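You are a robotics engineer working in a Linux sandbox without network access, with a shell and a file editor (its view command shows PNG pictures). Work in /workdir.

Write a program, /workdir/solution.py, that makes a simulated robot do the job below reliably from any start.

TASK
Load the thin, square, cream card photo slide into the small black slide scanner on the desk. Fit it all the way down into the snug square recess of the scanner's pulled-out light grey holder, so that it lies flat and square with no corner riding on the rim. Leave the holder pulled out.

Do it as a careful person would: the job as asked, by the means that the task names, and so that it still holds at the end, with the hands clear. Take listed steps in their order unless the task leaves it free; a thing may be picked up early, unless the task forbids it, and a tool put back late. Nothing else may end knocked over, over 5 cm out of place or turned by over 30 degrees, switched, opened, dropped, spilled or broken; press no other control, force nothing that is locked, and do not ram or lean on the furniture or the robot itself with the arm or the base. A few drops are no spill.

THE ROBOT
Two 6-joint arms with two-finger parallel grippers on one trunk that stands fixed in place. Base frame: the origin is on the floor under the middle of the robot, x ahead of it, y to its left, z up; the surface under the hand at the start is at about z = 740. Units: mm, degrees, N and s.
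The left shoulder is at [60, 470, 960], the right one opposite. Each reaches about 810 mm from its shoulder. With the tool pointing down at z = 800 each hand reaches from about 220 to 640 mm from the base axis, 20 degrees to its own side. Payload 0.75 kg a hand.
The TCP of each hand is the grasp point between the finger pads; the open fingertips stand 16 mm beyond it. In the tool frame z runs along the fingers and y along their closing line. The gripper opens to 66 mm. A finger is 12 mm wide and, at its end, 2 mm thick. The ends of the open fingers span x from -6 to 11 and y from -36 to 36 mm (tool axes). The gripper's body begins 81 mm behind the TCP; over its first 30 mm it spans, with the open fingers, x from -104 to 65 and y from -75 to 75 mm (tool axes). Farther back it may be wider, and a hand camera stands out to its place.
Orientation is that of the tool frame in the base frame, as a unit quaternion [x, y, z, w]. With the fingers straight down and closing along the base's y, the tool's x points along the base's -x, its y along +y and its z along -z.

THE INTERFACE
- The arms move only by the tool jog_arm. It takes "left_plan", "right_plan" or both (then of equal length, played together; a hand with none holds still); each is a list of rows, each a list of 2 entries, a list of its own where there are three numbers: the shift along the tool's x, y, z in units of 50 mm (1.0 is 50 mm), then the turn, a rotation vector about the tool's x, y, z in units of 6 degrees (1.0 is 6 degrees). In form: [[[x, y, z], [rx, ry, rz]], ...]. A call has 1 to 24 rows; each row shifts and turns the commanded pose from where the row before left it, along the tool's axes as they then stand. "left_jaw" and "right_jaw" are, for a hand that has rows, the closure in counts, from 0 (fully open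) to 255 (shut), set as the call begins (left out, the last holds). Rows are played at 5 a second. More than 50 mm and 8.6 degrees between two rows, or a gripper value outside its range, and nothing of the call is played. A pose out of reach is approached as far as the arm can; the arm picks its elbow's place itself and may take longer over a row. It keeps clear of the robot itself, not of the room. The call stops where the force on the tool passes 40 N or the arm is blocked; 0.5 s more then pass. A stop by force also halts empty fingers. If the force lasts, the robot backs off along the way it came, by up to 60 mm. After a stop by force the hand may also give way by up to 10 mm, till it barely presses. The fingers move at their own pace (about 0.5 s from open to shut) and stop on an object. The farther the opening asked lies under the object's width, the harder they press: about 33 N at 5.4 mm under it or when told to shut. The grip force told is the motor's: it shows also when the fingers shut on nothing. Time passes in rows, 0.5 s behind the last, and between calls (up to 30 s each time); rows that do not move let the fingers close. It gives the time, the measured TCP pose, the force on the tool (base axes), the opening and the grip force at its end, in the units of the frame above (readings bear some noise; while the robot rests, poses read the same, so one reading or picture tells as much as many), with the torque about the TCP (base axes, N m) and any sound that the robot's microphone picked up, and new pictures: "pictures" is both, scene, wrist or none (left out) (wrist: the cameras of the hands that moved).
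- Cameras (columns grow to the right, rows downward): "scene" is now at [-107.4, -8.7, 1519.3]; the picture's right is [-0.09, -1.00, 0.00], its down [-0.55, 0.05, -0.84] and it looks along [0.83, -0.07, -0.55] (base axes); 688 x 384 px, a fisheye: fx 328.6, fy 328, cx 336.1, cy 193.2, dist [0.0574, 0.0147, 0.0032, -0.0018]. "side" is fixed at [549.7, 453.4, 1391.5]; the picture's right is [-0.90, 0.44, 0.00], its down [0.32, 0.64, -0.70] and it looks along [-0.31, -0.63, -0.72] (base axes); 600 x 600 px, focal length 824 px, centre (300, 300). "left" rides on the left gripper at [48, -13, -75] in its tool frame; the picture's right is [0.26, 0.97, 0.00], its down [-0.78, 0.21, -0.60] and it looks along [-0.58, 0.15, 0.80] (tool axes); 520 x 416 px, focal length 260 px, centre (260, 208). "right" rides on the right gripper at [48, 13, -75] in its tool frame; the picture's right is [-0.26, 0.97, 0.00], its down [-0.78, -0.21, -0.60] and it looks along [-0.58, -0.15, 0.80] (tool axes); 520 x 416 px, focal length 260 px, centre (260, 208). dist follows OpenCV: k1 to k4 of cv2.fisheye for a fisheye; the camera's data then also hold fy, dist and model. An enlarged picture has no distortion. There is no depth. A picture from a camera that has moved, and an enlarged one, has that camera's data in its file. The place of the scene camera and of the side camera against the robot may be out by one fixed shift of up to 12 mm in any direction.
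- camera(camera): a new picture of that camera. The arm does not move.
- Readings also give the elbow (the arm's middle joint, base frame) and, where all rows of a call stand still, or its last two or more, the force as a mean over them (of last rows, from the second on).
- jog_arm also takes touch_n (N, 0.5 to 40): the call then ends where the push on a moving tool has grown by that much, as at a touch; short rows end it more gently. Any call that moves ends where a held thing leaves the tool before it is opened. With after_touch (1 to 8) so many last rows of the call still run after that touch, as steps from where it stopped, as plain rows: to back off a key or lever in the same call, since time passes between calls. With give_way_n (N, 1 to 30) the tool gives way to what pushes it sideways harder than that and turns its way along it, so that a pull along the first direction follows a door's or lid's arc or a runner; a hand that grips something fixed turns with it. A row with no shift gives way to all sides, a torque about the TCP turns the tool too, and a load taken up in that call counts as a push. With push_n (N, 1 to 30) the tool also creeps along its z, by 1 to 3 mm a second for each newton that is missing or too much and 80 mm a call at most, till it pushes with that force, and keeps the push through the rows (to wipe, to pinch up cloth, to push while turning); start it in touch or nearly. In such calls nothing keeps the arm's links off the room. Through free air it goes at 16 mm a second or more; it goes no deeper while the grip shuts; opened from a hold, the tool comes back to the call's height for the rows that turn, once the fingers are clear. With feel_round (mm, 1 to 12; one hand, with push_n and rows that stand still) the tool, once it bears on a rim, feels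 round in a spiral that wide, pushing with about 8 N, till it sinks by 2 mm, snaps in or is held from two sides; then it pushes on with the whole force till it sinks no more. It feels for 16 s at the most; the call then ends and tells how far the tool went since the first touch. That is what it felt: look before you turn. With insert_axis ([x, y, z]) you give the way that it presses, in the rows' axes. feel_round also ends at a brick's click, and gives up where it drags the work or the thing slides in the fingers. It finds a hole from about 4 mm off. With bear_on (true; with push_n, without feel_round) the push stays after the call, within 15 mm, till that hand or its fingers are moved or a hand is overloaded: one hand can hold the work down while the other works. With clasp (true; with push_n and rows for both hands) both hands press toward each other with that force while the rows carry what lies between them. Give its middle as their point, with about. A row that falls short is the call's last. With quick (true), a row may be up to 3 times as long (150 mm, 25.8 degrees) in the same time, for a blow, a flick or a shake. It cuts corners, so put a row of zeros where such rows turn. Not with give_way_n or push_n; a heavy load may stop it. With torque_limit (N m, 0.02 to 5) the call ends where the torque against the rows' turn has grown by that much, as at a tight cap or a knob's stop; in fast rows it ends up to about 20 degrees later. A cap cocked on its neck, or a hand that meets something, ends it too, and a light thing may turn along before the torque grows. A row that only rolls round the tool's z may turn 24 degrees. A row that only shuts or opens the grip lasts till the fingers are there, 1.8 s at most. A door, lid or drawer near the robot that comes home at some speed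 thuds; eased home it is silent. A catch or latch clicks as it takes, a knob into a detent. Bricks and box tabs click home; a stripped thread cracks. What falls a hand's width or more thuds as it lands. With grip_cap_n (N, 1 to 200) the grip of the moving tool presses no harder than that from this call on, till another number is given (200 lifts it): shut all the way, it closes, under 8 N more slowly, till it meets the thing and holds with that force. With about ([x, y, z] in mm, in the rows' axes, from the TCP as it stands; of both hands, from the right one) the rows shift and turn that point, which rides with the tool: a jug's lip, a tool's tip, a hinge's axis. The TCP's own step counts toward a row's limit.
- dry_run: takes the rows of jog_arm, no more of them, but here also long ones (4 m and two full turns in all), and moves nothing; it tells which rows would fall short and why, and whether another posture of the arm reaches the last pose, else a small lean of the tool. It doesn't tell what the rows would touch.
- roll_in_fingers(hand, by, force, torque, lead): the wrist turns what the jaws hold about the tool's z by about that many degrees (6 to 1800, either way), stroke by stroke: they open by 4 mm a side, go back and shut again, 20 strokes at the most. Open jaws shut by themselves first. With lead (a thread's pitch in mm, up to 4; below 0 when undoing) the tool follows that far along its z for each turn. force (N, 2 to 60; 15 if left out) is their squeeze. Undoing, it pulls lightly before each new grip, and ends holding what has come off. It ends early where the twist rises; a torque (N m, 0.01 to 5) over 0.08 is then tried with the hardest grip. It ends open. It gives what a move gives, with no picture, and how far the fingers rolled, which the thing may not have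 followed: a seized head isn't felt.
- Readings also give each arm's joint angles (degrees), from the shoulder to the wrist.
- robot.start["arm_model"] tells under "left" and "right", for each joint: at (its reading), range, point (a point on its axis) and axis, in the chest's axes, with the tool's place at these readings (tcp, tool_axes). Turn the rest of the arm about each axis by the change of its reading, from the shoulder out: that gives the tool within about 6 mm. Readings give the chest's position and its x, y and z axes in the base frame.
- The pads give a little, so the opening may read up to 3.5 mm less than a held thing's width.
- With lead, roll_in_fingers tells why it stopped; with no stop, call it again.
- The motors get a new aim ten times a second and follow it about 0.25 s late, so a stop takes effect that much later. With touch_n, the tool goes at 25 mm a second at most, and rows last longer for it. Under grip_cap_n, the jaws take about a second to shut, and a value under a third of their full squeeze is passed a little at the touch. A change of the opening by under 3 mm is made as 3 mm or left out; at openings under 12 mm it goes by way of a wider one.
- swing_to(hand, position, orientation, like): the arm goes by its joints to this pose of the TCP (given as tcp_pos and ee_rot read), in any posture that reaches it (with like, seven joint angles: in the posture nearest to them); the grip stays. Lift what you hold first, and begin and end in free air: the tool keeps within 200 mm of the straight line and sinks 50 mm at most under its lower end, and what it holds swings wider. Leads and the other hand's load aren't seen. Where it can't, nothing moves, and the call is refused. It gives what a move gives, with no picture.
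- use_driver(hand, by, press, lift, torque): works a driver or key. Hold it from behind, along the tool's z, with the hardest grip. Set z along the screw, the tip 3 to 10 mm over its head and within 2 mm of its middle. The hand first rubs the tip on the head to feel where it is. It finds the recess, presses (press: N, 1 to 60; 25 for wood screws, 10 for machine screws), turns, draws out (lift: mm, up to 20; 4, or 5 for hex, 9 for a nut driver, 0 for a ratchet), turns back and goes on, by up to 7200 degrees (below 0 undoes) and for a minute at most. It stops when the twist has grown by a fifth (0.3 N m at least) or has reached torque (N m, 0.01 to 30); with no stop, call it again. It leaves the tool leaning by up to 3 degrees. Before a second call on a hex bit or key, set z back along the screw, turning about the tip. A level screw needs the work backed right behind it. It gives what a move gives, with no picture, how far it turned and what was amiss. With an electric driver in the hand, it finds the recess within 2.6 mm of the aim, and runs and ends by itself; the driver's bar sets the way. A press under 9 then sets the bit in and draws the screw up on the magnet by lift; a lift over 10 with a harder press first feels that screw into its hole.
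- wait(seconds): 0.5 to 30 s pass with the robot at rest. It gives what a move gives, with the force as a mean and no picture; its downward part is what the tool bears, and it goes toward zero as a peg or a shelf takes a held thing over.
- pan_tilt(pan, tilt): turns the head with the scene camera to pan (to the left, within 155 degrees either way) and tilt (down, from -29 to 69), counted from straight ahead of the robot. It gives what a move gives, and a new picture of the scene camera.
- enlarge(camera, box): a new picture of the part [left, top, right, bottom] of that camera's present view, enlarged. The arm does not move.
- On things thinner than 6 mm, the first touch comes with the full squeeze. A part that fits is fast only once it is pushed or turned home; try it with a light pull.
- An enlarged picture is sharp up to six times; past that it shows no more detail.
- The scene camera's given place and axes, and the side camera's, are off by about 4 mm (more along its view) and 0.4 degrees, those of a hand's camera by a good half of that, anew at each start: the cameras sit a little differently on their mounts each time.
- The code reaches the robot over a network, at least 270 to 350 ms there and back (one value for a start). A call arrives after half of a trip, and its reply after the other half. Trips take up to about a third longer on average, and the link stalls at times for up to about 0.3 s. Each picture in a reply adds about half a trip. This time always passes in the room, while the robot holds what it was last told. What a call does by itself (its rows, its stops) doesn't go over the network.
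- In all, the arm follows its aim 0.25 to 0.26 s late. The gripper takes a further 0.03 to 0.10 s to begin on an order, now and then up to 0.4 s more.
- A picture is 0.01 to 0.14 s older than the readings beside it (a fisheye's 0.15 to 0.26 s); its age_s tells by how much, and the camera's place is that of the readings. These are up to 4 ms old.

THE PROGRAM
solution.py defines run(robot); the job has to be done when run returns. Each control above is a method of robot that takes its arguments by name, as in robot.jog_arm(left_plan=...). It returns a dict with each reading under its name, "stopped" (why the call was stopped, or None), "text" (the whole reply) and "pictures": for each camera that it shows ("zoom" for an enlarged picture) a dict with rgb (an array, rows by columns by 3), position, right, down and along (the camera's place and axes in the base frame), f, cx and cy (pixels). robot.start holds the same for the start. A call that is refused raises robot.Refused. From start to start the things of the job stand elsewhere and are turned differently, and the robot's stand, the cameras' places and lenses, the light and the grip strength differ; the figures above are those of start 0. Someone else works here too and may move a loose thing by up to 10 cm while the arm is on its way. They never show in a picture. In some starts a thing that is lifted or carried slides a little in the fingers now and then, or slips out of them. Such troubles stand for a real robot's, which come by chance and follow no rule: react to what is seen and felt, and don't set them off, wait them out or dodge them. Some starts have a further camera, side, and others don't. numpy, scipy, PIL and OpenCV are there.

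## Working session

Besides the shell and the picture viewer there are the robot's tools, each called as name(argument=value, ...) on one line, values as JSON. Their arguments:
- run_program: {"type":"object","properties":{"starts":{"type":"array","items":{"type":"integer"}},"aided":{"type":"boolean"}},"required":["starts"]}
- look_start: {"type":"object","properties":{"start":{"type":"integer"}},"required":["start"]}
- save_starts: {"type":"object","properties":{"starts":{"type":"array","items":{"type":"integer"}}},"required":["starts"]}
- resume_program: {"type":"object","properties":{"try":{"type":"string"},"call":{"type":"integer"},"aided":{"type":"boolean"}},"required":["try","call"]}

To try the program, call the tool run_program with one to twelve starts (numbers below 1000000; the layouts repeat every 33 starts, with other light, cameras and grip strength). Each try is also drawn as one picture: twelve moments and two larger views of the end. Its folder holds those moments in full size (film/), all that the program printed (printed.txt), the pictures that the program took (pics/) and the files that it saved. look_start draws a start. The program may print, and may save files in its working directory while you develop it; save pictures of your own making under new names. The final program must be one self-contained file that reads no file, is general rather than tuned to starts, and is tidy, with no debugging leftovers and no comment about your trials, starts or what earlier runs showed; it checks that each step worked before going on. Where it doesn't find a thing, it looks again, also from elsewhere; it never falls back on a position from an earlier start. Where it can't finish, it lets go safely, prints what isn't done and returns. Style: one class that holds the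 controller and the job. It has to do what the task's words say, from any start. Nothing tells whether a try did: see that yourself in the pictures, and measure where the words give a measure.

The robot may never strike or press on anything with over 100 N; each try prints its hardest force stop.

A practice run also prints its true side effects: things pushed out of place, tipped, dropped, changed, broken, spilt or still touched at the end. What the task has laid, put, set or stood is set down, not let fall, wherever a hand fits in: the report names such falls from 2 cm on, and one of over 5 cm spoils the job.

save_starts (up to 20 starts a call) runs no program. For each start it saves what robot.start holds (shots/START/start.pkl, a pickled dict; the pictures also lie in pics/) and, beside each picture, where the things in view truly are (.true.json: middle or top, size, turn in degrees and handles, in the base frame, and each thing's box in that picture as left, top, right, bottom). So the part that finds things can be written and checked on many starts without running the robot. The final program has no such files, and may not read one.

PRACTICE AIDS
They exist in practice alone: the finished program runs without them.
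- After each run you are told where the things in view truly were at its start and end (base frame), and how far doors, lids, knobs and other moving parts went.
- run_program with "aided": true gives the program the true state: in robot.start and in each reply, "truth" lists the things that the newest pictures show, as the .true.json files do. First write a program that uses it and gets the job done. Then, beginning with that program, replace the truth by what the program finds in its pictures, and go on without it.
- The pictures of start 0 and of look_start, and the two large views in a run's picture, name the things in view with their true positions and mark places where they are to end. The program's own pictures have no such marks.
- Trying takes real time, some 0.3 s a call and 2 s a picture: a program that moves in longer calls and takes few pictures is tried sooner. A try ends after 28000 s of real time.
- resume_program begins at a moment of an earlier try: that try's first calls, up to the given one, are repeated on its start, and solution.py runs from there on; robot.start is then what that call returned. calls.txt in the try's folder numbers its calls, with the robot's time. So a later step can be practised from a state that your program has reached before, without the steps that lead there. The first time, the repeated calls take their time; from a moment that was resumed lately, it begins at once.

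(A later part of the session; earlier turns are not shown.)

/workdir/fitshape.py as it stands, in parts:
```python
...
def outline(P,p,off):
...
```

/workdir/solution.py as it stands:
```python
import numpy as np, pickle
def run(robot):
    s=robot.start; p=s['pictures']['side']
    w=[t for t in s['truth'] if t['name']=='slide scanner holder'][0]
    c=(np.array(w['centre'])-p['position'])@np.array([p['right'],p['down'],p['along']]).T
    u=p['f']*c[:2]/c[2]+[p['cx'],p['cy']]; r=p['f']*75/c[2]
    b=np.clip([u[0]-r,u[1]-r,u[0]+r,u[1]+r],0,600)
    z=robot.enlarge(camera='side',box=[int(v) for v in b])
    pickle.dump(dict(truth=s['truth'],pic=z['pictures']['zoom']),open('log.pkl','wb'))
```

```bash
cd /workdir; cat > core.py <<'E'
"""Loads the photo slide into the recess of the slide scanner's pulled-out holder.

A pose is the vector (x, y, z, yaw, pitch, roll) in mm and degrees.  A hand's pose is that of the
middle between its fingertips; with all angles zero the fingers point down and close along y.
"""
from types import SimpleNamespace

import cv2
import numpy as np
from scipy.ndimage import gaussian_filter1d, map_coordinates
from scipy.spatial.transform import Rotation

HANDS = ("left", "right")
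JOINTS = [0, 1, 3, 4, 5, 6]               # the six of the seven readings that move
DOWN = np.diag([-1.0, 1.0, -1.0])         # tool axes of a hand that points down
TIP = np.array([3.7, 0.0, 16.0])          # middle of the fingertips in the tool frame
OPEN = 66.0
DESK_Z = 740.0
SLIDE_HALF, SLIDE_THICK = 25.0, 2.8
HOLDER_HEIGHT = 23.0                      # middle of the tray above the desk


class SlideLoader:
    """The arm controller, the vision and the job."""

    def __init__(self, robot):
        self.robot = robot
        self.now = robot.start
        self.arms = {hand: self.make_arm(hand) for hand in HANDS}
        self.holder_parts = [self.rounded_box(-38.1, 38.1, 36.0, -3.9, 3.9, 11.0, 2.5),
                             self.rounded_box(-73.3, -36.4, 20.7, -3.0, 7.1, 3.9, 3.8)]

    # ------------------------------------------------------------------ geometry

    @staticmethod
    def turn(axis_angle):
        return cv2.Rodrigues(np.asarray(axis_angle, float))[0]

    @staticmethod
    def rotvec(matrix):
        return Rotation.from_matrix(matrix).as_rotvec()

    @staticmethod
    def axes(pose):
        return Rotation.from_euler("ZYX", pose[3:], degrees=True).as_matrix()

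    @staticmethod
    def as_pose(position, axes):
        return np.r_[position, Rotation.from_matrix(axes).as_euler("ZYX", degrees=True)]

    @staticmethod
    def wrap(angle, period=360.0):
        return (angle + period / 2) % period - period / 2

    def place(self, pose, points):
        """Points given in the frame of a pose, in the base frame."""
        return np.asarray(points, float) @ self.axes(pose).T + pose[:3]

    def compose(self, pose, local):
        return self.as_pose(self.place(pose, local[:3]), self.axes(pose) @ self.axes(local))

    def relative(self, pose, other):
        axes = self.axes(pose)
        return self.as_pose((other[:3] - pose[:3]) @ axes, axes.T @ self.axes(other))

    @staticmethod
    def rounded_box(x0, x1, half_y, z0, z1, corner, edge):
        """Surface points of a box with rounded corners and edges."""
        around, up = np.meshgrid(np.radians(np.linspace(0, 90, 6)), np.radians(np.linspace(-90, 90, 10)))
        radius = corner - edge + edge * np.cos(up)
        z = np.where(up > 0, z1 - edge, z0 + edge) + edge * np.sin(up)
        quarters = [np.stack([x + sx * radius * np.cos(around), sy * (half_y - corner + radius * np.sin(around)), z], -1)
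                    for x, sx in ((x0 + corner, -1), (x1 - corner, 1)) for sy in (-1, 1)]
        return np.reshape(quarters, (-1, 3))

    # ------------------------------------------------------------------ kinematics

    def make_arm(self, hand):
        start = self.robot.start
        model = start["arm_model"][hand]
        chest_axes, chest = np.array(start["chest axes"]).T, np.array(start["chest position"])
        axis = np.array(model["axis"])[JOINTS] @ chest_axes.T
        tcp, tool = self.read_tool(hand)
        picture = start["pictures"].get(hand) or self.robot.camera(camera=hand)["pictures"][hand]
        return SimpleNamespace(
            zero=np.array(model["at"])[JOINTS], limits=np.array(model["range"])[JOINTS],
            point=np.array(model["point"])[JOINTS] @ chest_axes.T + chest,
            axis=axis / np.linalg.norm(axis, axis=1)[:, None],
            tcp=chest_axes @ model["tcp"] + chest,
            tool=Rotation.from_matrix(chest_axes @ np.array(model["tool_axes"]).T).as_matrix(),
            # By how much each joint's command has to lead to move it down (row 0) or up (row 1).
            lead=np.array([[-0.2, -2.6, -0.85, -0.25, -0.25, -0.35], [0.2, -0.25, 0.15, 0.25, 0.3, 0.35]]),
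            command=None, opening=OPEN,
            skew=np.eye(3),                # turns the tool's axes as read into the true ones
            told_mount=(picture["position"] - tcp) @ tool, mount=(picture["position"] - tcp) @ tool,
            mount_axes=tool.T @ self.picture_axes(picture),
            size=picture["rgb"].shape[1::-1], lens=(picture["f"], picture["cx"], picture["cy"]))

    def forward(self, hand, angles):
        """TCP, tool axes and Jacobian at these joint angles."""
        arm = self.arms[hand]
        axes, shift, joint_axes, joint_points = np.eye(3), np.zeros(3), [], []
        for axis, point, angle in zip(arm.axis, arm.point, np.radians(angles - arm.zero)):
            joint_axes.append(axes @ axis)
            joint_points.append(axes @ point + shift)
            step = self.turn(axis * angle)
            shift, axes = shift + axes @ (point - step @ point), axes @ step
        tcp = axes @ arm.tcp + shift
        jacobian = np.vstack([np.cross(joint_axes, tcp - np.array(joint_points)).T, np.transpose(joint_axes)])
        return tcp, axes @ arm.tool, jacobian

    def inverse(self, hand, tcp, tool, seed):
        """Joint angles near the seed for this TCP and these tool axes, or None."""
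        angles = np.array(seed, float)
        for _ in range(40):
            at, axes, jacobian = self.forward(hand, angles)
            step = np.degrees(np.linalg.lstsq(jacobian, np.r_[tcp - at, self.rotvec(tool @ axes.T)], rcond=None)[0])
            size = np.abs(step).max()
            angles += step * min(1.0, 15.0 / (size + 1e-9))
            if size < 1e-3:
                return angles
        return None

    def read_tool(self, hand):
        return np.array(self.now[hand + "_tcp_pos"]), Rotation.from_quat(self.now[hand + "_ee_rot"]).as_matrix()

    def read_joints(self, hand):
        told = np.array(self.now[hand + "_joint angles"])[JOINTS]
        fine = self.inverse(hand, *self.read_tool(hand), told)
        return told if fine is None else fine

    def hand_pose(self, hand, tool=None):
        tcp, axes = tool or self.read_tool(hand)
        axes = self.arms[hand].skew @ axes
        return self.as_pose(tcp + axes @ TIP, axes @ DOWN)

    def tool_for(self, hand, pose):
        """The TCP and tool axes that are read when the hand has this pose."""
        axes = self.axes(pose) @ DOWN
        return pose[:3] - axes @ TIP, self.arms[hand].skew.T @ axes

    def joints_for(self, hand, pose, seed=None, least_elbow=22.0):
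        """Joint angles for a hand pose, or None where it is out of reach."""
        arm = self.arms[hand]
        tcp, tool = self.tool_for(hand, pose)
        if seed is None:
            out = tcp - arm.point[0]
            heading = np.degrees(np.arctan2(out[1], out[0]))
            seed = [heading * arm.axis[0][2], 25.0, 85.0, 0.0, 70.0, self.wrap(heading - pose[3]) * arm.axis[0][2]]
        angles = self.inverse(hand, tcp, tool, seed)
        if angles is None or angles[2] < least_elbow:
            return None
        return angles if np.all((angles > arm.limits[:, 0] + 4) & (angles < arm.limits[:, 1] - 2)) else None

    # ------------------------------------------------------------------ motion

    def swing(self, hand, pose):
        """A move through free air that also makes the commanded pose known."""
        tcp, tool = self.tool_for(hand, pose)
        self.now = self.robot.swing_to(hand=hand, position=tcp.tolist(),
                                       orientation=Rotation.from_matrix(tool).as_quat().tolist())
        self.arms[hand].command = (tcp, tool)

    def play(self, hand, targets, rest=2, **options):
        """Sends commanded tool poses as rows, followed by some rows of rest."""
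        arm = self.arms[hand]
        rows = []
        for tcp, tool in targets:
            parts = int(max(np.linalg.norm(tcp - arm.command[0]) / 48,
                            np.degrees(np.linalg.norm(self.rotvec(arm.command[1].T @ tool))) / 8.3)) + 1
            for left in range(parts, 0, -1):
                at, axes = arm.command
                shift, twist = (tcp - at) @ axes / left, self.rotvec(axes.T @ tool) / left
                rows.append([(shift / 50).tolist(), (np.degrees(twist) / 6).tolist()])
                arm.command = (at + axes @ shift, axes @ self.turn(twist))
        rows += [[[0, 0, 0], [0, 0, 0]]] * rest
        for first in range(0, len(rows), 24):
            self.now = self.robot.jog_arm(**{hand + "_plan": rows[first:first + 24]}, **options)
            if self.now["stopped"]:
                raise RuntimeError(f"the {hand} hand was stopped: {self.now['stopped']}")

    def move(self, hand, *poses, pace=25.0, free=True):
        """Moves along straight lines, leading each joint by its friction and sag.

        Pace is in mm a row.  After a free move the leads are corrected by where the joints came to rest.
        """
        arm = self.arms[hand]
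        at, angles = self.hand_pose(hand), self.read_joints(hand)
        lead = self.inverse(hand, *arm.command, angles) - angles
        way, moved, targets = np.zeros(6, int), np.zeros(6, bool), []
        for pose in poses:
            change = pose - at
            steps = int(max(np.linalg.norm(change[:3]) / pace, np.abs(change[3:]).max() / min(6.0, pace / 3))) + 1
            for share in np.arange(1, steps + 1) / steps:
                ahead = self.joints_for(hand, at + share * change, angles, least_elbow=14.0)
                if ahead is None:
                    raise RuntimeError(f"the {hand} hand cannot reach {np.round(pose)}")
                turning = np.abs(ahead - angles) > 0.01
                way, moved = np.where(turning, ahead > angles, way), moved | turning
                lead, angles = np.where(turning, arm.lead[way, range(6)], lead), ahead
                targets.append(self.forward(hand, angles + lead)[:2])
            at = pose
        self.play(hand, targets)
        if free:
            arm.lead[way, range(6)] += moved * np.clip(0.8 * (angles - self.read_joints(hand)), -0.6, 0.6)

    def settle(self, hand, pose, tolerance=0.8, pace=10.0):
        """Moves to a pose and repeats that until the readings agree."""
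        for _ in range(4):
            self.move(hand, pose, pace=pace)
            error = self.hand_pose(hand) - pose
            if np.linalg.norm(error[:3]) < tolerance and np.abs(error[3:]).max() < 0.6 * tolerance:
                return

    def set_jaw(self, hand, opening, force=200.0, rest=4):
        closure = int(np.clip(round(255 * (1 - opening / OPEN)), 0, 255))
        self.play(hand, [], rest=rest, grip_cap_n=force, **{hand + "_jaw": closure})

    # ------------------------------------------------------------------ pictures

    @staticmethod
    def picture_axes(picture):
        return Rotation.from_matrix(np.transpose([picture["right"], picture["down"], picture["along"]])).as_matrix()

    def make_view(self, picture, hand=None):
        """A picture with its camera; a hand's camera is placed by what is known of that hand's errors."""
        view = SimpleNamespace(rgb=picture["rgb"], position=np.array(picture["position"], float),
                               axes=self.picture_axes(picture), dist=picture.get("dist"), hand=hand,
                               focal=np.array([picture["f"], picture.get("fy", picture["f"])]),
                               centre=np.array([picture["cx"], picture["cy"]]) - 0.5)
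        view.grey = cv2.GaussianBlur(view.rgb.mean(axis=2, dtype=np.float32), (0, 0), 0.7)
        view.hidden = np.zeros(view.grey.shape, np.uint8)
        if hand:
            arm = self.arms[hand]
            tool = view.axes @ arm.mount_axes.T
            view.tool = (view.position - tool @ arm.told_mount, tool)
            view.pose = self.hand_pose(hand, view.tool)
            view.position, view.axes = view.tool[0] + arm.skew @ tool @ arm.mount, arm.skew @ view.axes
            view.opening = self.now[hand + "_grip_width"]
            for side in (-1, 1):
                self.hide(view, self.place(view.pose, self.finger_corners(side, view.opening, 60.0, 1.5)))
        return view

    def hide(self, view, points):
        hull = cv2.convexHull(np.round(self.project(view, points)).astype(np.int32))
        cv2.fillConvexPoly(view.hidden, hull, 1)

    @staticmethod
    def project(view, points):
        local = (np.asarray(points, float) - view.position) @ view.axes
        flat = local[..., :2] / np.maximum(local[..., 2:], 1.0)
        if view.dist is not None:
            radius = np.linalg.norm(flat, axis=-1, keepdims=True) + 1e-9
            angle = np.arctan(radius)
            flat = flat / radius * angle * np.polyval([*view.dist[::-1], 1.0], angle ** 2)
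        return flat * view.focal + view.centre

    def close_up(self, hand, points):
        """An enlarged view of the part of the hand camera's picture that shows these points."""
        arm = self.arms[hand]
        tcp, tool = self.read_tool(hand)
        tool = arm.skew @ tool
        camera = SimpleNamespace(position=tcp + tool @ arm.mount, axes=tool @ arm.mount_axes, dist=None,
                                 focal=arm.lens[0], centre=np.array(arm.lens[1:]))
        pixels, size = self.project(camera, points), np.array(arm.size)
        low, high = np.clip(pixels.min(axis=0), 0, size), np.clip(pixels.max(axis=0), 0, size)
        span = size * np.clip(((high - low) / size).max(), 0.25, 1.0)
        corner = np.clip((low + high - span) / 2, 0, size - span)
        box = [int(v) for v in np.r_[corner, corner + span]]
        return self.make_view(self.robot.enlarge(camera=hand, box=box)["pictures"]["zoom"], hand)

    # ------------------------------------------------------------------ outlines

    @staticmethod
    def finger_corners(side, opening, length, margin=0.0):
        """Corners of the wedge of one finger in the hand's frame."""
        return np.array([[x * (4.65 + margin + 0.21 * up), side * (opening / 2 + out), up - margin]
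                         for up in (0.0, length) for x in (-1, 1) for out in (-margin, 2.7 + margin + 0.41 * up)])

    def fingers_outline(self, view, pose):
        """Points on the edges of both fingertips, with the directions to their brighter side."""
        points, towards = [], []
        for side in (-1, 1):
            corners = self.finger_corners(side, view.opening, 20.0)
            for a, b, bright in ((1, 5, (-1, side, -1)), (0, 2, (0, 0, -1)), (2, 6, (1, -side, 0))):
                line = np.linspace(corners[a], corners[b], 18)[2:-2]
                points.append(line)
                towards.append(self.normals(view, self.place(pose, line), self.axes(pose) @ bright))
        return np.vstack(points), np.vstack(towards)

    def normals(self, view, line, bright):
        """Unit normals in the picture of a straight line of points, to the side of a given direction."""
        first, last, aside = self.project(view, [line[0], line[-1], line[0] + bright])
        normal = np.array([last[1] - first[1], first[0] - last[0]]) / (np.linalg.norm(last - first) + 1e-9)
        return np.tile(normal * np.sign(normal @ (aside - first)), (len(line), 1))

    def slide_outline(self, view, pose):
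        """Points on the slide's outline; its frame has the origin in the middle of its upper face."""
        camera = (view.position - pose[:3]) @ self.axes(pose)
        points, towards = [], []
        for out in np.array([[1.0, 0, 0], [0, 1.0, 0], [-1.0, 0, 0], [0, -1.0, 0]]):
            along = np.cross([0, 0, 1.0], out)
            depth = SLIDE_THICK - 0.4 if camera @ out > SLIDE_HALF else 0.4
            line = out * SLIDE_HALF + np.linspace(-22.5, 22.5, 30)[:, None] * along - [0, 0, depth]
            points.append(line)
            towards.append(self.normals(view, self.place(pose, line), -self.axes(pose) @ out))
        return np.vstack(points), np.vstack(towards)

    def holder_outline(self, view, pose):
        """Points on the holder's silhouette; its frame has the origin in the tray's middle and x to the scanner."""
        hulls = []
        for part in self.holder_parts:
            pixels = self.project(view, self.place(pose, part)).astype(np.float32)
            order = cv2.convexHull(pixels, returnPoints=False)[:, 0]
            order = np.r_[order, order[0]]
            hulls.append((part[order], pixels[order]))
        points, towards = [], []
        for (corners, pixels), (_, other) in zip(hulls, hulls[::-1]):
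            length = np.r_[0, np.cumsum(np.linalg.norm(np.diff(corners[:, :2], axis=0), axis=1) + 1e-6)]
            gap = 0.02 * np.ptp(other, axis=0).max()
            for along in np.arange(0, length[-1], 1.8):
                i = np.searchsorted(length, along, "right") - 1
                share = (along - length[i]) / (length[i + 1] - length[i])
                step = pixels[i + 1] - pixels[i]
                if cv2.pointPolygonTest(other, (pixels[i] + share * step).tolist(), True) < -gap:
                    points.append(corners[i] + share * (corners[i + 1] - corners[i]))
                    towards.append(np.array([-step[1], step[0]]) / (np.linalg.norm(step) + 1e-9))
        return np.array(points), np.array(towards)

    # ------------------------------------------------------------------ fitting

    @staticmethod
    def visible(view, pixels):
        height, width = view.grey.shape
        column, row = np.round(pixels[..., 0]).astype(int), np.round(pixels[..., 1]).astype(int)
        inside = (column >= 2) & (column < width - 2) & (row >= 2) & (row < height - 2)
        return inside & (view.hidden[np.clip(row, 0, height - 1), np.clip(column, 0, width - 1)] == 0)

    @staticmethod
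    def sample(image, pixels):
        return map_coordinates(image, [pixels[..., 1], pixels[..., 0]], order=1, mode="nearest")

    def fit(self, view, outline, guess, spread, reaches=(4.0, 2.5, 1.5, 1.0)):
        """Fits an outline to the edges of a view, looking for them within ever smaller reaches (mm).

        The pose is held near the guess by the spread of each of its parts.  The result tells which share
        of the outline is in sight and which share of that lies on an edge.
        """
        pose, spread = np.array(guess, float), np.asarray(spread, float)
        scale = view.focal[0] / max((pose[:3] - view.position) @ view.axes[:, 2], 30.0)
        noise = max(0.2 * scale, 0.4)
        for reach in reaches:
            points, normals = outline(view, pose)
            pixels = self.project(view, self.place(pose, points))
            width = max(reach * scale, 2.0)
            offsets = np.linspace(-width, width, int(8 * width) + 1)
            across = pixels[:, None] + offsets[:, None] * normals[:, None]
            seen = self.visible(view, across[:, [0, len(offsets) // 2, -1]]).all(axis=1)
            if seen.sum() < 15:
                return SimpleNamespace(pose=pose, seen=0.0, support=0.0)
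            points, normals, across = points[seen], normals[seen], across[seen]
            profile = self.sample(view.grey, across)
            rise = 4 * gaussian_filter1d(profile, 3.0, axis=1, order=1, mode="nearest")
            best = (rise * np.exp(-0.5 * (offsets / width) ** 2)).argmax(axis=1)
            rows = np.arange(len(best))
            edges, strength = across[rows, best], rise[rows, best]
            trust = np.clip((strength - 1.0) / 3.0, 0.0, 1.0)

            def misses(at):
                return np.sum((self.project(view, self.place(at, points)) - edges) * normals, axis=1)

            slopes = np.transpose([(misses(pose + 0.01 * e) - misses(pose)) / 0.01 for e in np.eye(6)])
            for cutoff in np.geomspace(max(width / 2, noise), max(width / 5, noise), 5):
                miss = misses(pose)
                weight = trust / (1 + (miss / cutoff) ** 2) ** 2 / (3 * cutoff) ** 2
                pose -= np.linalg.solve(slopes.T * weight @ slopes + np.diag(spread ** -2.0),
                                        slopes.T * weight @ miss + (pose - guess) / spread ** 2)
        good = (np.abs(misses(pose)) < 2 * noise) & (trust > 0.5)
        return SimpleNamespace(pose=pose, seen=seen.mean(), support=good.mean(),
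                               points=points, edges=edges, good=good)

    def calibrate(self, hand):
        """Finds where the hand's camera sits against the open fingertips."""
        arm = self.arms[hand]
        tips = [[x, y, 0] for x in (-16, 16) for y in (-48, 48)]
        view = self.close_up(hand, self.place(self.hand_pose(hand), tips))
        view.hidden[:] = 0
        points, normals = self.fingers_outline(view, view.pose)
        shifts = np.mgrid[-6:6.1:0.75, -6:6.1:0.75, -6:6.1:1.5].reshape(3, -1).T
        pixels = self.project(view, self.place(view.pose, points) + shifts[:, None])
        image, step = np.log(view.grey + 10), 0.008 * view.focal[0] * normals
        contrast = np.minimum(self.sample(image, pixels + step) - self.sample(image, pixels - step), 0.4)
        guess = view.pose + np.r_[shifts[contrast.mean(axis=1).argmax()], 0, 0, 0]
        found = self.fit(view, self.fingers_outline, guess, [3, 3, 3, 1e-3, 1e-3, 1e-3], reaches=(1.5, 1.0, 0.7))
        if found.support < 0.7:
            return False
        arm.mount = arm.mount - (found.pose - view.pose)[:3] @ self.axes(view.pose) @ DOWN
        return True

    def match(self, view, outline, z, middle, radius, yaws, cell, count=1):
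        """The flat poses within a radius at which an outline best lies on the edges of a view."""
        half = int((radius + 90) / cell)
        steps = np.arange(-half, half + 1) * cell
        x, y = np.meshgrid(middle[0] + steps, middle[1] + steps)
        pixels = self.project(view, np.stack([x, y, np.full_like(x, z)], -1)).astype(np.float32)
        scale = view.focal[0] / np.linalg.norm(np.r_[middle[:2], z] - view.position)
        smooth = cv2.GaussianBlur(view.grey, (0, 0), max(0.4 * cell * scale, 0.3))
        flat = cv2.remap(smooth, pixels[..., 0], pixels[..., 1], cv2.INTER_LINEAR, borderMode=cv2.BORDER_REPLICATE)
        flat = cv2.GaussianBlur(flat, (0, 0), 1.0)
        slope = np.stack(np.gradient(flat)[::-1], -1)
        slope /= np.linalg.norm(slope, axis=-1, keepdims=True) + 0.02 * flat[..., None] + 0.5
        slope *= cv2.erode(self.visible(view, pixels).astype(np.uint8), np.ones((3, 3)))[..., None]
        above = SimpleNamespace(position=np.array([0, 0, 2000.0]), axes=np.diag([1.0, -1, -1]), dist=None,
                                focal=2000.0, centre=np.zeros(2))
        points, normals = outline(above, np.zeros(6))
        inner, scores = int(radius / cell), []
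        for yaw in yaws:
            turn = self.turn([0, 0, np.radians(yaw)])[:2, :2]
            corners = np.round(points[:, :2] @ turn.T / cell).astype(int) + half - inner
            scores.append(sum(slope[row:row + 2 * inner + 1, column:column + 2 * inner + 1] @ normal
                              for (column, row), normal in zip(corners, (normals * [1, -1] @ turn.T).astype(np.float32))))
        best_yaw, score = np.argmax(scores, axis=0), np.max(scores, axis=0) / len(points)
        found = []
        for _ in range(count):
            row, column = np.unravel_index(score.argmax(), score.shape)
            spot = middle[:2] + (np.array([column, row]) - inner) * cell
            found.append((score[row, column], np.r_[spot, z, yaws[best_yaw[row, column]], 0, 0]))
            cv2.circle(score, (int(column), int(row)), int(25 / cell), -1.0, -1)
        return found
E
cat > dev.py <<'E'


import pickle, traceback
np.set_printoptions(precision=2, suppress=True, linewidth=200)
class Dev(SlideLoader):
    log = []
    def close_up(self, hand, points):
        v = super().close_up(hand, points)
        self.log.append(dict(kind='view', tag=getattr(self,'tag',''), view=SimpleNamespace(**{k: x for k, x in vars(v).items() if k != 'grey'}), now={k: x for k, x in self.now.items() if k not in ('pictures','text')}, skew=self.arms[hand].skew.copy()))
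        return v
    def move(self, hand, *poses, **k):
        super().move(hand, *poses, **k)
        print('  move', hand, poses[-1], 'err', self.hand_pose(hand) - poses[-1], 'F', self.now[hand + '_mean force'], 't', self.now['clock'])
    def see(self, hand, s, r=30):
        v = self.close_up(hand, self.place(s, [[x, y, 0] for x in (-25-r, 25+r) for y in (-25-r, 25+r)]))
        sc, g = self.match(v, self.slide_outline, s[2], s, r+10, s[3] + np.arange(-12, 13, 3), 1.5)[0]
        f = self.fit(v, self.slide_outline, g, [10, 10, 10, 10, 6, 6])
        print('see', self.tag, 'score %.2f seen %.2f sup %.2f' % (sc, f.seen, f.support), f.pose, 'hand rel', self.relative(f.pose, v.pose))
        return v, f.pose
    def level(self, hand, v, s):
        n = self.axes(s)[:, 2]; fix = self.turn(np.cross(n, [0, 0, 1.]))
        self.arms[hand].skew = fix @ self.arms[hand].skew
        print('   skew', np.degrees(self.rotvec(self.arms[hand].skew)))
        s = self.as_pose(v.tool[0] + fix @ (s[:3] - v.tool[0]), fix @ self.axes(s)); s[4:] = 0
        return s
    def exp(self):
        t = [t for t in self.now['truth'] if t['name'] == 'beach slide'][0]
        s = np.r_[t['centre'][:2], 743, self.wrap(t['yaw'], 90), 0, 0]
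        h = 'right'; lean = 12
        def at(s, d, dz=0):
            g = self.compose(s, np.array([0, 0, -SLIDE_THICK + dz, 0, -lean, 0.])); return self.compose(g, np.array([0, 0, d, 0, 0, 0.]))
        self.swing(h, at(s, 180))
        self.tag = 'cal'; m = self.arms[h].mount.copy(); print('cal', self.calibrate(h), m, self.arms[h].mount)
        for d in (140, 70, 35, 15):
            self.settle(h, at(s, d), 1.5 if d > 30 else .8, pace=15)
            self.tag = f'd{d}'; s = self.level(h, *self.see(h, s, 30 if d > 100 else 10))
        self.tag = 'cal'; print('cal', self.calibrate(h), self.arms[h].mount)
        for dz in (4, 2, 0, -2, -4):
            self.move(h, at(s, 0, dz), pace=4, free=dz > 1)
            self.tag = f'dz{dz}'; self.see(h, s, 10)
        self.set_jaw(h, 0, force=8, rest=10); print(self.now['right_grip_width'], self.now['right_gripper_force'])
        self.tag = 'shut'; self.see(h, s, 10)
        self.move(h, at(s, 0, 15), pace=4); print(self.now['right_grip_width'], self.now['right_gripper_force'])
        s2 = s.copy(); s2[2] += self.hand_pose(h)[2] - at(s, 0)[2]
        self.tag = 'lift'; self.see(h, s2, 10)
        print([t for t in self.now['truth'] if t['name'] == 'beach slide'])
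        self.move(h, at(s, 0, 2), pace=4)
        self.set_jaw(h, 66)
        self.move(h, at(s, 60))

def run(robot):
    d = Dev(robot)
    try: d.exp()
    except Exception: traceback.print_exc()
    pickle.dump(d.log, open('log.pkl', 'wb'))
E
cat core.py dev.py > solution.py; python3 - <<'E'
import pickle,time,numpy as np
from types import SimpleNamespace
from core import *
np.set_printoptions(precision=2,suppress=True)
d=pickle.load(open('shots/0/start.pkl','rb'))
S=SlideLoader(SimpleNamespace(start=d))
for h in HANDS:
    print(S.hand_pose(h),S.read_joints(h),S.joints_for(h,S.hand_pose(h)),S.joints_for(h,np.array([350,0,760,40,-12,0.])))
v=S.make_view(d['pictures']['right'],'right'); t=time.time()
m=S.match(v,S.slide_outline,743,np.array([400,0.]),300,np.arange(0,90,6),2.5,3); print(m,time.time()-t)
f=S.fit(v,S.slide_outline,m[0][1],[10,10,10,10,6,6]); print(f.pose,f.seen,f.support)
v=S.make_view(d['pictures']['left'],'left'); t=time.time()
m=S.match(v,S.holder_outline,763,np.array([400,0.]),300,np.arange(0,360,6),2.5,3); print(m,time.time()-t)
f=S.fit(v,S.holder_outline,m[0][1],[10,10,10,10,6,6]); print(f.pose,f.seen,f.support)
E
```

```text
[ 325.    132.44 1035.42   -0.11    0.34    0.46] [51.49 14.76 72.15  0.02 93.69 51.35] [51.49 14.76 72.15  0.02 93.69 51.35] [ 62.51  55.32  56.2  -12.31  71.53 106.71]
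[ 376.2  -174.96  962.42   -0.      0.34   -0.57] [42.77 16.49 83.62 -0.15 80.56 42.73] [42.77 16.49 83.62 -0.15 80.56 42.73] [59.77 45.74 75.35 -5.42 47.76 22.97]
[(np.float32(0.9093113), array([ 365. , -127.5,  743. ,   66. ,    0. ,    0. ])), (np.float32(0.40362406), array([ 357.5, -160. ,  743. ,    0. ,    0. ,    0. ])), (np.float32(0.32262298), array([ 405. , -247.5,  743. ,    6. ,    0. ,    0. ]))] 0.3890206813812256
[ 366.03 -127.19  733.4    62.93    0.43   -1.31] 1.0 1.0
[(np.float32(0.7023602), array([470. ,  77.5, 763. ,   0. ,   0. ,   0. ])), (np.float32(0.5110488), array([617.5,  87.5, 763. ,  84. ,   0. ,   0. ])), (np.float32(0.47942743), array([680. ,  47.5, 763. , 270. ,   0. ,   0. ]))] 1.591970682144165
[470.57  75.05 758.67   0.96  -1.06  -3.3 ] 0.7936507936507936 1.0
```

run_program(starts=[0], aided=true)

```text
start 0: the program ran to its end; ended at 43 s after 31 calls; force stops 0; side effects: none; picture: runs/008_start0/film.png
truly, at the start (base frame, mm): beach slide middle [343.0, -118.0, 741.0], turned 150.0 degrees; slide scanner holder well top [480.0, 100.0, 762.0], turned -90.0 degrees; slide scanner power button middle [570.0, 130.0, 851.0], slid to -0.0 (shut 0.0, open 3.0); slide scanner scan button middle [570.0, 70.0, 851.0], slid to -0.0 (shut 0.0, open 3.0); slide scanner holder middle [462.0, 100.0, 764.0], slid to 85.0 (shut 0.0, open 85.0); wireless memory key middle [430.0, 218.0, 747.0], turned -90.0 degrees; slide scanner middle [575.0, 100.0, 795.0], turned -90.0 degrees
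truly, at the end (base frame, mm): beach slide middle [345.0, -117.0, 741.0], turned 149.0 degrees; slide scanner holder well top [480.0, 100.0, 762.0], turned -90.0 degrees; slide scanner holder middle [462.0, 100.0, 764.0], slid to 85.0 (shut 0.0, open 85.0); slide scanner scan button middle [570.0, 70.0, 851.0], slid to -0.0 (shut 0.0, open 3.0); slide scanner power button middle [570.0, 130.0, 851.0], slid to -0.0 (shut 0.0, open 3.0); slide scanner middle [575.0, 100.0, 795.0], turned -90.0 degrees; wireless memory key middle [430.0, 218.0, 747.0], turned -90.0 degrees
truly, parts that move: slide scanner power button slides from 0 (shut) to 3 (open) mm: -0 at the start, -0 to -0 on the way, -0 at the end; slide scanner scan button slides from 0 (shut) to 3 (open) mm: -0 at the start, -0 to -0 on the way, -0 at the end; slide scanner holder slides from 0 (shut) to 85 (open) mm: 85 at the start, 85 to 85 on the way, 85 at the end
0.  ] err [-0.13 -1.78 -0.41 -0.43  0.28 -0.34] F [6.44, 11.04, -7.4] t 16.2
see d15 score 0.64 seen 1.00 sup 0.92 [ 341.77 -105.03  743.3   -24.94   -1.6    -0.04] hand rel [ -1.85  -0.54  11.83  -0.64 -10.21  -0.39]
   skew [1.55 3.84 0.01]
cal True [ 51.27  11.68 -78.28]
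  move right [ 341.07 -104.69  744.46  -24.94  -12.      0.  ] err [ 0.51 -1.55 -0.38 -0.31  0.1  -0.3 ] F [3.18, 5.06, 6.31] t 19.3
see dz4 score 0.57 seen 1.00 sup 0.90 [ 341.2  -104.58  743.26  -24.84    1.54   -0.13] hand rel [ -0.    -1.46   0.25  -0.45 -13.59  -0.06]
  move right [ 341.07 -104.69  742.46  -24.94  -12.      0.  ] err [ 0.58 -1.44  1.62 -0.33 -0.1  -0.13] F [1.21, 1.69, 10.24] t 21.3
see dz2 score 0.57 seen 1.00 sup 0.90 [ 340.27 -104.16  743.35  -24.84    0.     -0.  ] hand rel [  0.96  -1.29   0.01  -0.45 -12.11  -0.1 ]
  move right [ 341.07 -104.69  740.46  -24.94  -12.      0.  ] err [ 1.6   0.89  3.22  0.06 -0.31  0.48] F [-6.29, -11.37, 12.62] t 23.3
see dz0 score 0.53 seen 1.00 sup 0.90 [ 340.36 -104.08  743.51  -24.55   -0.05    0.47] hand rel [  1.11   1.4   -0.3   -0.25 -12.24   0.08]
  move right [ 341.07 -104.69  738.46  -24.94  -12.      0.  ] err [ 1.88  1.73  5.22  0.16 -0.17  0.56] F [-10.68, -19.13, 14.79] t 25.5
see dz-2 score 0.50 seen 1.00 sup 0.88 [ 341.3  -104.41  743.37  -24.84    1.49    0.11] hand rel [  0.12   2.01  -0.22  -0.05 -13.73   0.54]
  move right [ 341.07 -104.69  736.46  -24.94  -12.      0.  ] err [ 1.86  1.98  7.22 -0.22 -0.04  0.68] F [-9.27, -17.12, 15.77] t 27.7
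see dz-4 score 0.49 seen 1.00 sup 0.91 [ 340.47 -104.    743.82  -24.45   -0.05    0.7 ] hand rel [  0.95   2.25  -0.5   -0.62 -12.12  -0.06]
49.5 6.6
see shut score 0.44 seen 0.72 sup 0.85 [342.21 -99.91 744.37 -24.94   0.39   0.88] hand rel [  0.77   0.2   -1.26   0.07 -12.55  -0.04]
  move right [ 341.07 -104.69  755.46  -24.94  -12.      0.  ] err [-1.91  0.51  0.72  0.34 -0.05  0.05] F [9.45, 14.14, -9.03] t 36.5
49.5 6.4
see lift score 0.42 seen 0.82 sup 0.62 [ 331.74 -115.98  757.42  -24.69    0.81   -0.09] hand rel [  1.09  13.59  -1.68   0.09 -12.88   0.07]
[{'name': 'beach slide', 'centre': [340.0, -118.0, 754.0], 'size': [50.0, 50.0, 3.0], 'yaw': 150.0, 'tilt': 1, 'foot_top_z': [752.0, 756.0]}]
  move right [ 341.07 -104.69  742.46  -24.94  -12.      0.  ] err [ 2.18  1.4   1.42 -0.08 -0.21  0.47] F [-9.61, -14.75, 8.49] t 39.2
  move right [329.76 -99.43 799.15 -24.94 -12.     0.  ] err [-0.35  1.9  -1.57  0.27  0.01 -0.2 ] F [-1.05, -3.98, -9.23] t 42.9
```

```bash
cd /workdir; head -32 runs/008_start0/printed.txt | cut -c1-190; cat > showlog.py <<'E'
import pickle,sys,numpy as np,cv2
from PIL import Image,ImageDraw
L=[e for e in pickle.load(open(sys.argv[1]+'/log.pkl','rb')) if e['kind']=='view']
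idx=[int(a) for a in sys.argv[2].split(',')] if len(sys.argv)>2 and sys.argv[2]!='all' else range(len(L))
cols=int(sys.argv[3]) if len(sys.argv)>3 else 3; sc=float(sys.argv[4]) if len(sys.argv)>4 else 1
w,h=int(520*sc),int(416*sc)
W=Image.new('RGB',(w*cols,h*((len(idx)+cols-1)//cols)))
for k,i in enumerate(idx):
    e=L[i]; v=e['view']; im=v.rgb.copy()
    cs,_=cv2.findContours(v.hidden,cv2.RETR_LIST,cv2.CHAIN_APPROX_SIMPLE); cv2.drawContours(im,cs,-1,(0,0,255),1)
    for u,good in e.get('fits',[]):
        for p,g in zip(u,good): cv2.circle(im,(int(round(p[0])),int(round(p[1]))),1,(0,255,0) if g else (255,0,0),-1)
    im=Image.fromarray(im).resize((w,h),Image.LANCZOS); ImageDraw.Draw(im).text((3,3),f"{i} {e['tag']}",fill=(255,255,0))
    W.paste(im,((k%cols)*w,(k//cols)*h))
W.save('pics/a.png'); print(len(L),[e['tag'] for e in L])
E
python3 showlog.py runs/008_start0 0,2,4,8,11,12
```

```text
cal True [ 46.94  13.36 -73.46] [ 51.24  11.68 -78.16]
  move right [ 317.79 -103.45  877.14  -30.    -12.      0.  ] err [ 0.26 -0.2   0.24 -0.2  -0.    0.03] F [1.54, 4.08, 6.29] t 4.3
see d140 score 0.89 seen 1.00 sup 1.00 [ 356.09 -109.69  746.39  -26.09   -3.34    0.62] hand rel [-29.74 -10.02 132.33  -4.02  -8.77  -0.94]
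   skew [0.91 3.27 0.  ]
  move right [ 334.59 -100.95  810.04  -26.07  -12.     -0.  ] err [ 0.95  0.11 -0.26 -0.13  0.04  0.1 ] F [1.49, 4.07, 5.58] t 7.2
see d70 score 0.89 seen 1.00 sup 0.99 [ 343.44 -105.16  744.31  -25.2    -0.88    0.1 ] hand rel [ -8.7    0.34  65.29  -1.06 -11.18  -0.04]
   skew [1.2  4.11 0.  ]
  move right [ 335.65 -101.65  775.61  -25.2   -12.      0.  ] err [-0.55  0.86  0.37  0.17 -0.22  0.06] F [3.12, 4.64, 5.62] t 9.7
see d35 score 0.66 seen 1.00 sup 0.90 [ 341.84 -103.87  743.75  -25.1     1.69   -0.4 ] hand rel [ -9.5   -0.53  31.75  -0.07 -14.     0.42]
   skew [0.84 2.41 0.01]
  move right [ 340.45 -102.84  755.9   -25.1   -12.     -0.  ] err [-0.9   1.24 -0.42  0.05  0.05  0.26] F [-9.09, -13.52, 5.17] t 11.9
  move right [ 340.45 -102.84  755.9   -25.1   -12.     -0.  ] err [-0.51  0.81 -0.12  0.07  0.03  0.14] F [-8.72, -14.2, 2.94] t 13.3
  move right [ 340.45 -102.84  755.9   -25.1   -12.     -0.  ] err [ 0.29  0.71 -0.32  0.07  0.03  0.14] F [-8.24, -13.16, 3.09] t 14.8
  move right [ 340.45 -102.84  755.9   -25.1   -12.     -0.  ] err [-0.13 -1.78 -0.41 -0.43  0.28 -0.34] F [6.44, 11.04, -7.4] t 16.2
see d15 score 0.64 seen 1.00 sup 0.92 [ 341.77 -105.03  743.3   -24.94   -1.6    -0.04] hand rel [ -1.85  -0.54  11.83  -0.64 -10.21  -0.39]
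   skew [1.55 3.84 0.01]
cal True [ 51.27  11.68 -78.28]
  move right [ 341.07 -104.69  744.46  -24.94  -12.      0.  ] err [ 0.51 -1.55 -0.38 -0.31  0.1  -0.3 ] F [3.18, 5.06, 6.31] t 19.3
see dz4 score 0.57 seen 1.00 sup 0.90 [ 341.2  -104.58  743.26  -24.84    1.54   -0.13] hand rel [ -0.    -1.46   0.25  -0.45 -13.59  -0.06]
  move right [ 341.07 -104.69  742.46  -24.94  -12.      0.  ] err [ 0.58 -1.44  1.62 -0.33 -0.1  -0.13] F [1.21, 1.69, 10.24] t 21.3
see dz2 score 0.57 seen 1.00 sup 0.90 [ 340.27 -104.16  743.35  -24.84    0.     -0.  ] hand rel [  0.96  -1.29   0.01  -0.45 -12.11  -0.1 ]
  move right [ 341.07 -104.69  740.46  -24.94  -12.      0.  ] err [ 1.6   0.89  3.22  0.06 -0.31  0.48] F [-6.29, -11.37, 12.62] t 23.3
see dz0 score 0.53 seen 1.00 sup 0.90 [ 340.36 -104.08  743.51  -24.55   -0.05    0.47] hand rel [  1.11   1.4   -0.3   -0.25 -12.24   0.08]
  move right [ 341.07 -104.69  738.46  -24.94  -12.      0.  ] err [ 1.88  1.73  5.22  0.16 -0.17  0.56] F [-10.68, -19.13, 14.79] t 25.5
see dz-2 score 0.50 seen 1.00 sup 0.88 [ 341.3  -104.41  743.37  -24.84    1.49    0.11] hand rel [  0.12   2.01  -0.22  -0.05 -13.73   0.54]
  move right [ 341.07 -104.69  736.46  -24.94  -12.      0.  ] err [ 1.86  1.98  7.22 -0.22 -0.04  0.68] F [-9.27, -17.12, 15.77] t 27.7
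see dz-4 score 0.49 seen 1.00 sup 0.91 [ 340.47 -104.    743.82  -24.45   -0.05    0.7 ] hand rel [  0.95   2.25  -0.5   -0.62 -12.12  -0.06]
49.5 6.6
see shut score 0.44 seen 0.72 sup 0.85 [342.21 -99.91 744.37 -24.94   0.39   0.88] hand rel [  0.77   0.2   -1.26   0.07 -12.55  -0.04]
  move right [ 341.07 -104.69  755.46  -24.94  -12.      0.  ] err [-1.91  0.51  0.72  0.34 -0.05  0.05] F [9.45, 14.14, -9.03] t 36.5
49.5 6.4
see lift score 0.42 seen 0.82 sup 0.62 [ 331.74 -115.98  757.42  -24.69    0.81   -0.09] hand rel [  1.09  13.59  -1.68   0.09 -12.88   0.07]
13 ['cal', 'd140', 'd70', 'd35', 'd15', 'cal', 'dz4', 'dz2', 'dz0', 'dz-2', 'dz-4', 'shut', 'lift']
```

View /workdir/pics/a.png

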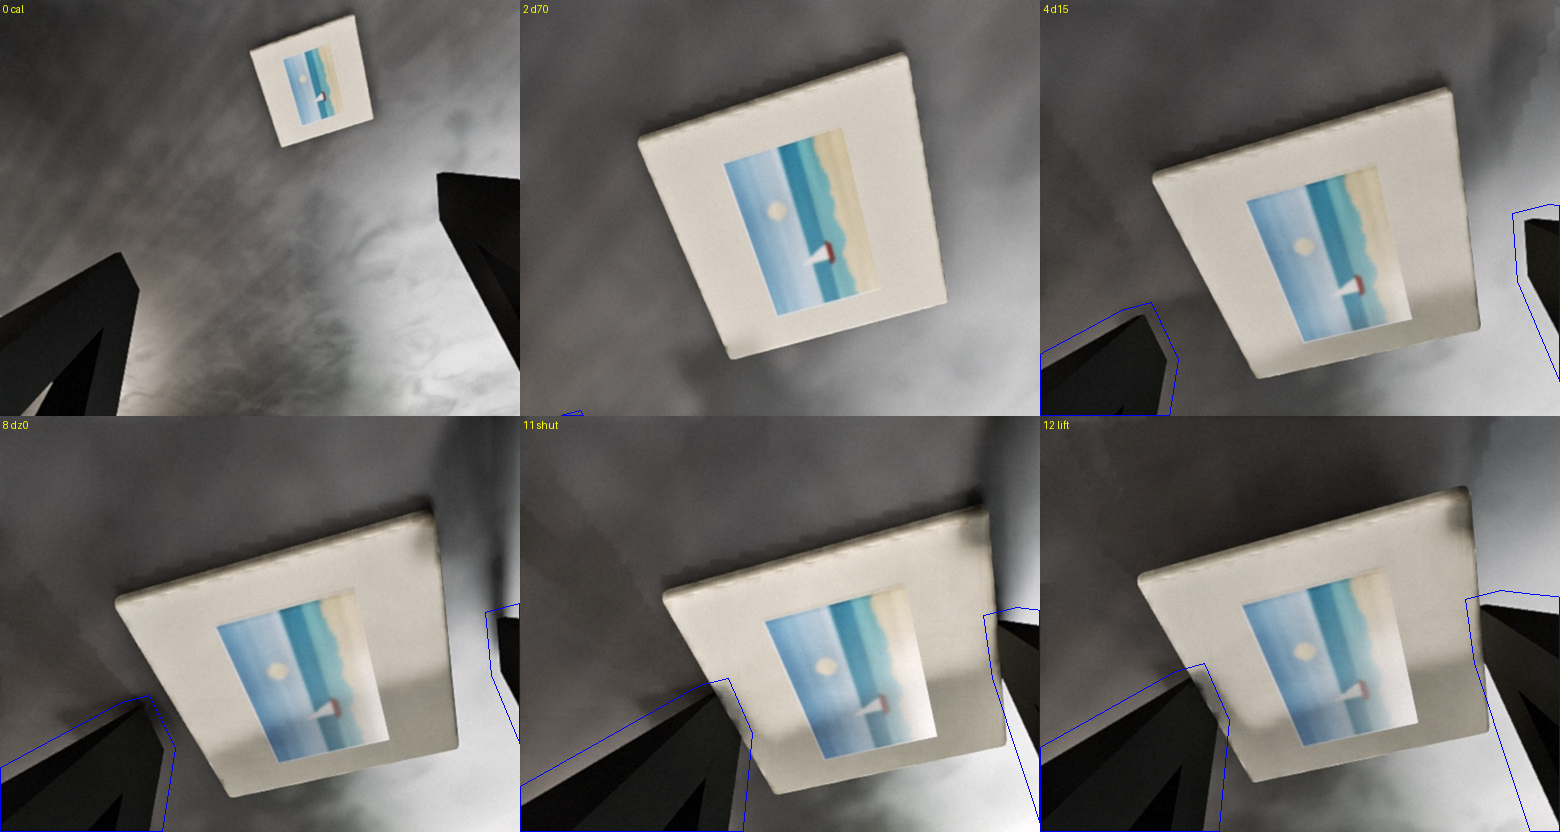

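```bash
cd /workdir; cat > rect.py <<'E'
import pickle,numpy as np,cv2
from core import *
from PIL import Image
d=pickle.load(open('shots/0/start.pkl','rb')); S=SlideLoader(SimpleNamespace(start=d))
L=pickle.load(open('runs/008_start0/log.pkl','rb'))
out=[]
for i,pose in ((2,[343.44,-105.16,744.31,-25.2,-0.88,0.1]),(8,[340.36,-104.08,743.51,-24.55,-0.05,0.47])):
    v=L[i]['view']; pose=np.array(pose)
    s=np.arange(-28,28.01,.1); x,y=np.meshgrid(s,s)
    u=S.project(v,S.place(pose,np.stack([x,y,0*x],-1))).astype(np.float32)
    im=cv2.remap(v.rgb,u[...,0],u[...,1],cv2.INTER_CUBIC); f=im.astype(float)
    w=f[...,0]-f[...,2]
    for name,prof in (('warm vs y',w[200:250].mean(0)*0+0),):pass
    def peaks(p,n):
        g=np.gradient(cv2.GaussianBlur(p[None],(0,0),1.5)[0]); from scipy.signal import find_peaks
        k,_=find_peaks(abs(g),height=n); return [(round(s[j],1),round(g[j],1)) for j in k]
    print('R-B along y',[(float(a),float(b)) for a,b in peaks(w[:,150:220].mean(1),1)])
    print('R along y',[(float(a),float(b)) for a,b in peaks(f[:,150:220,0].mean(1),2)])
    print('R-B along x',[(float(a),float(b)) for a,b in peaks(w[180:300].mean(0),1)])
    print('grey along x',[(float(a),float(b)) for a,b in peaks(f[180:400].mean((0,2)),2)])
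    out.append(im)
Image.fromarray(np.hstack(out)).save('pics/a.png')
E
python3 rect.py
```

```text
R-B along y [(-25.1, 2.3), (-11.2, -11.3), (-6.5, 1.1), (-5.8, 1.5), (-0.8, -8.6), (2.9, 3.2), (6.5, 7.8), (11.5, -3.5), (25.1, -3.0)]
R along y [(-24.9, 25.7), (-11.2, -18.8), (-0.7, -16.5), (2.9, 6.7), (6.4, 7.2), (25.0, -20.7)]
R-B along x [(-25.8, 2.8), (-16.9, -10.5), (-7.1, 1.2), (-3.8, -1.1), (4.9, 1.4), (7.3, -2.4), (16.9, 6.1), (24.8, -1.7)]
grey along x [(-25.8, 13.7), (-25.0, 12.0), (-16.8, -7.6), (16.8, 6.0), (24.1, 2.4), (24.8, -19.2)]
R-B along y [(-25.0, 2.1), (-11.2, -11.2), (-5.7, 1.4), (-0.7, -7.6), (3.0, 2.7), (6.6, 5.7), (11.7, -1.5), (25.4, -3.9)]
R along y [(-24.9, 28.2), (-11.2, -19.1), (-0.6, -14.9), (3.0, 5.7), (6.6, 5.7), (11.9, -2.3), (25.1, -12.6), (25.5, 6.1)]
R-B along x [(-26.2, 2.2), (-25.5, 1.2), (-16.7, -10.3), (-6.7, 1.2), (-3.7, -1.1), (7.5, -1.0), (17.2, 5.2), (24.7, -1.7)]
grey along x [(-26.2, 11.0), (-25.0, 11.2), (-16.7, -7.4), (-16.1, 2.2), (17.0, 4.6), (17.6, -5.2), (24.7, -7.8)]
```

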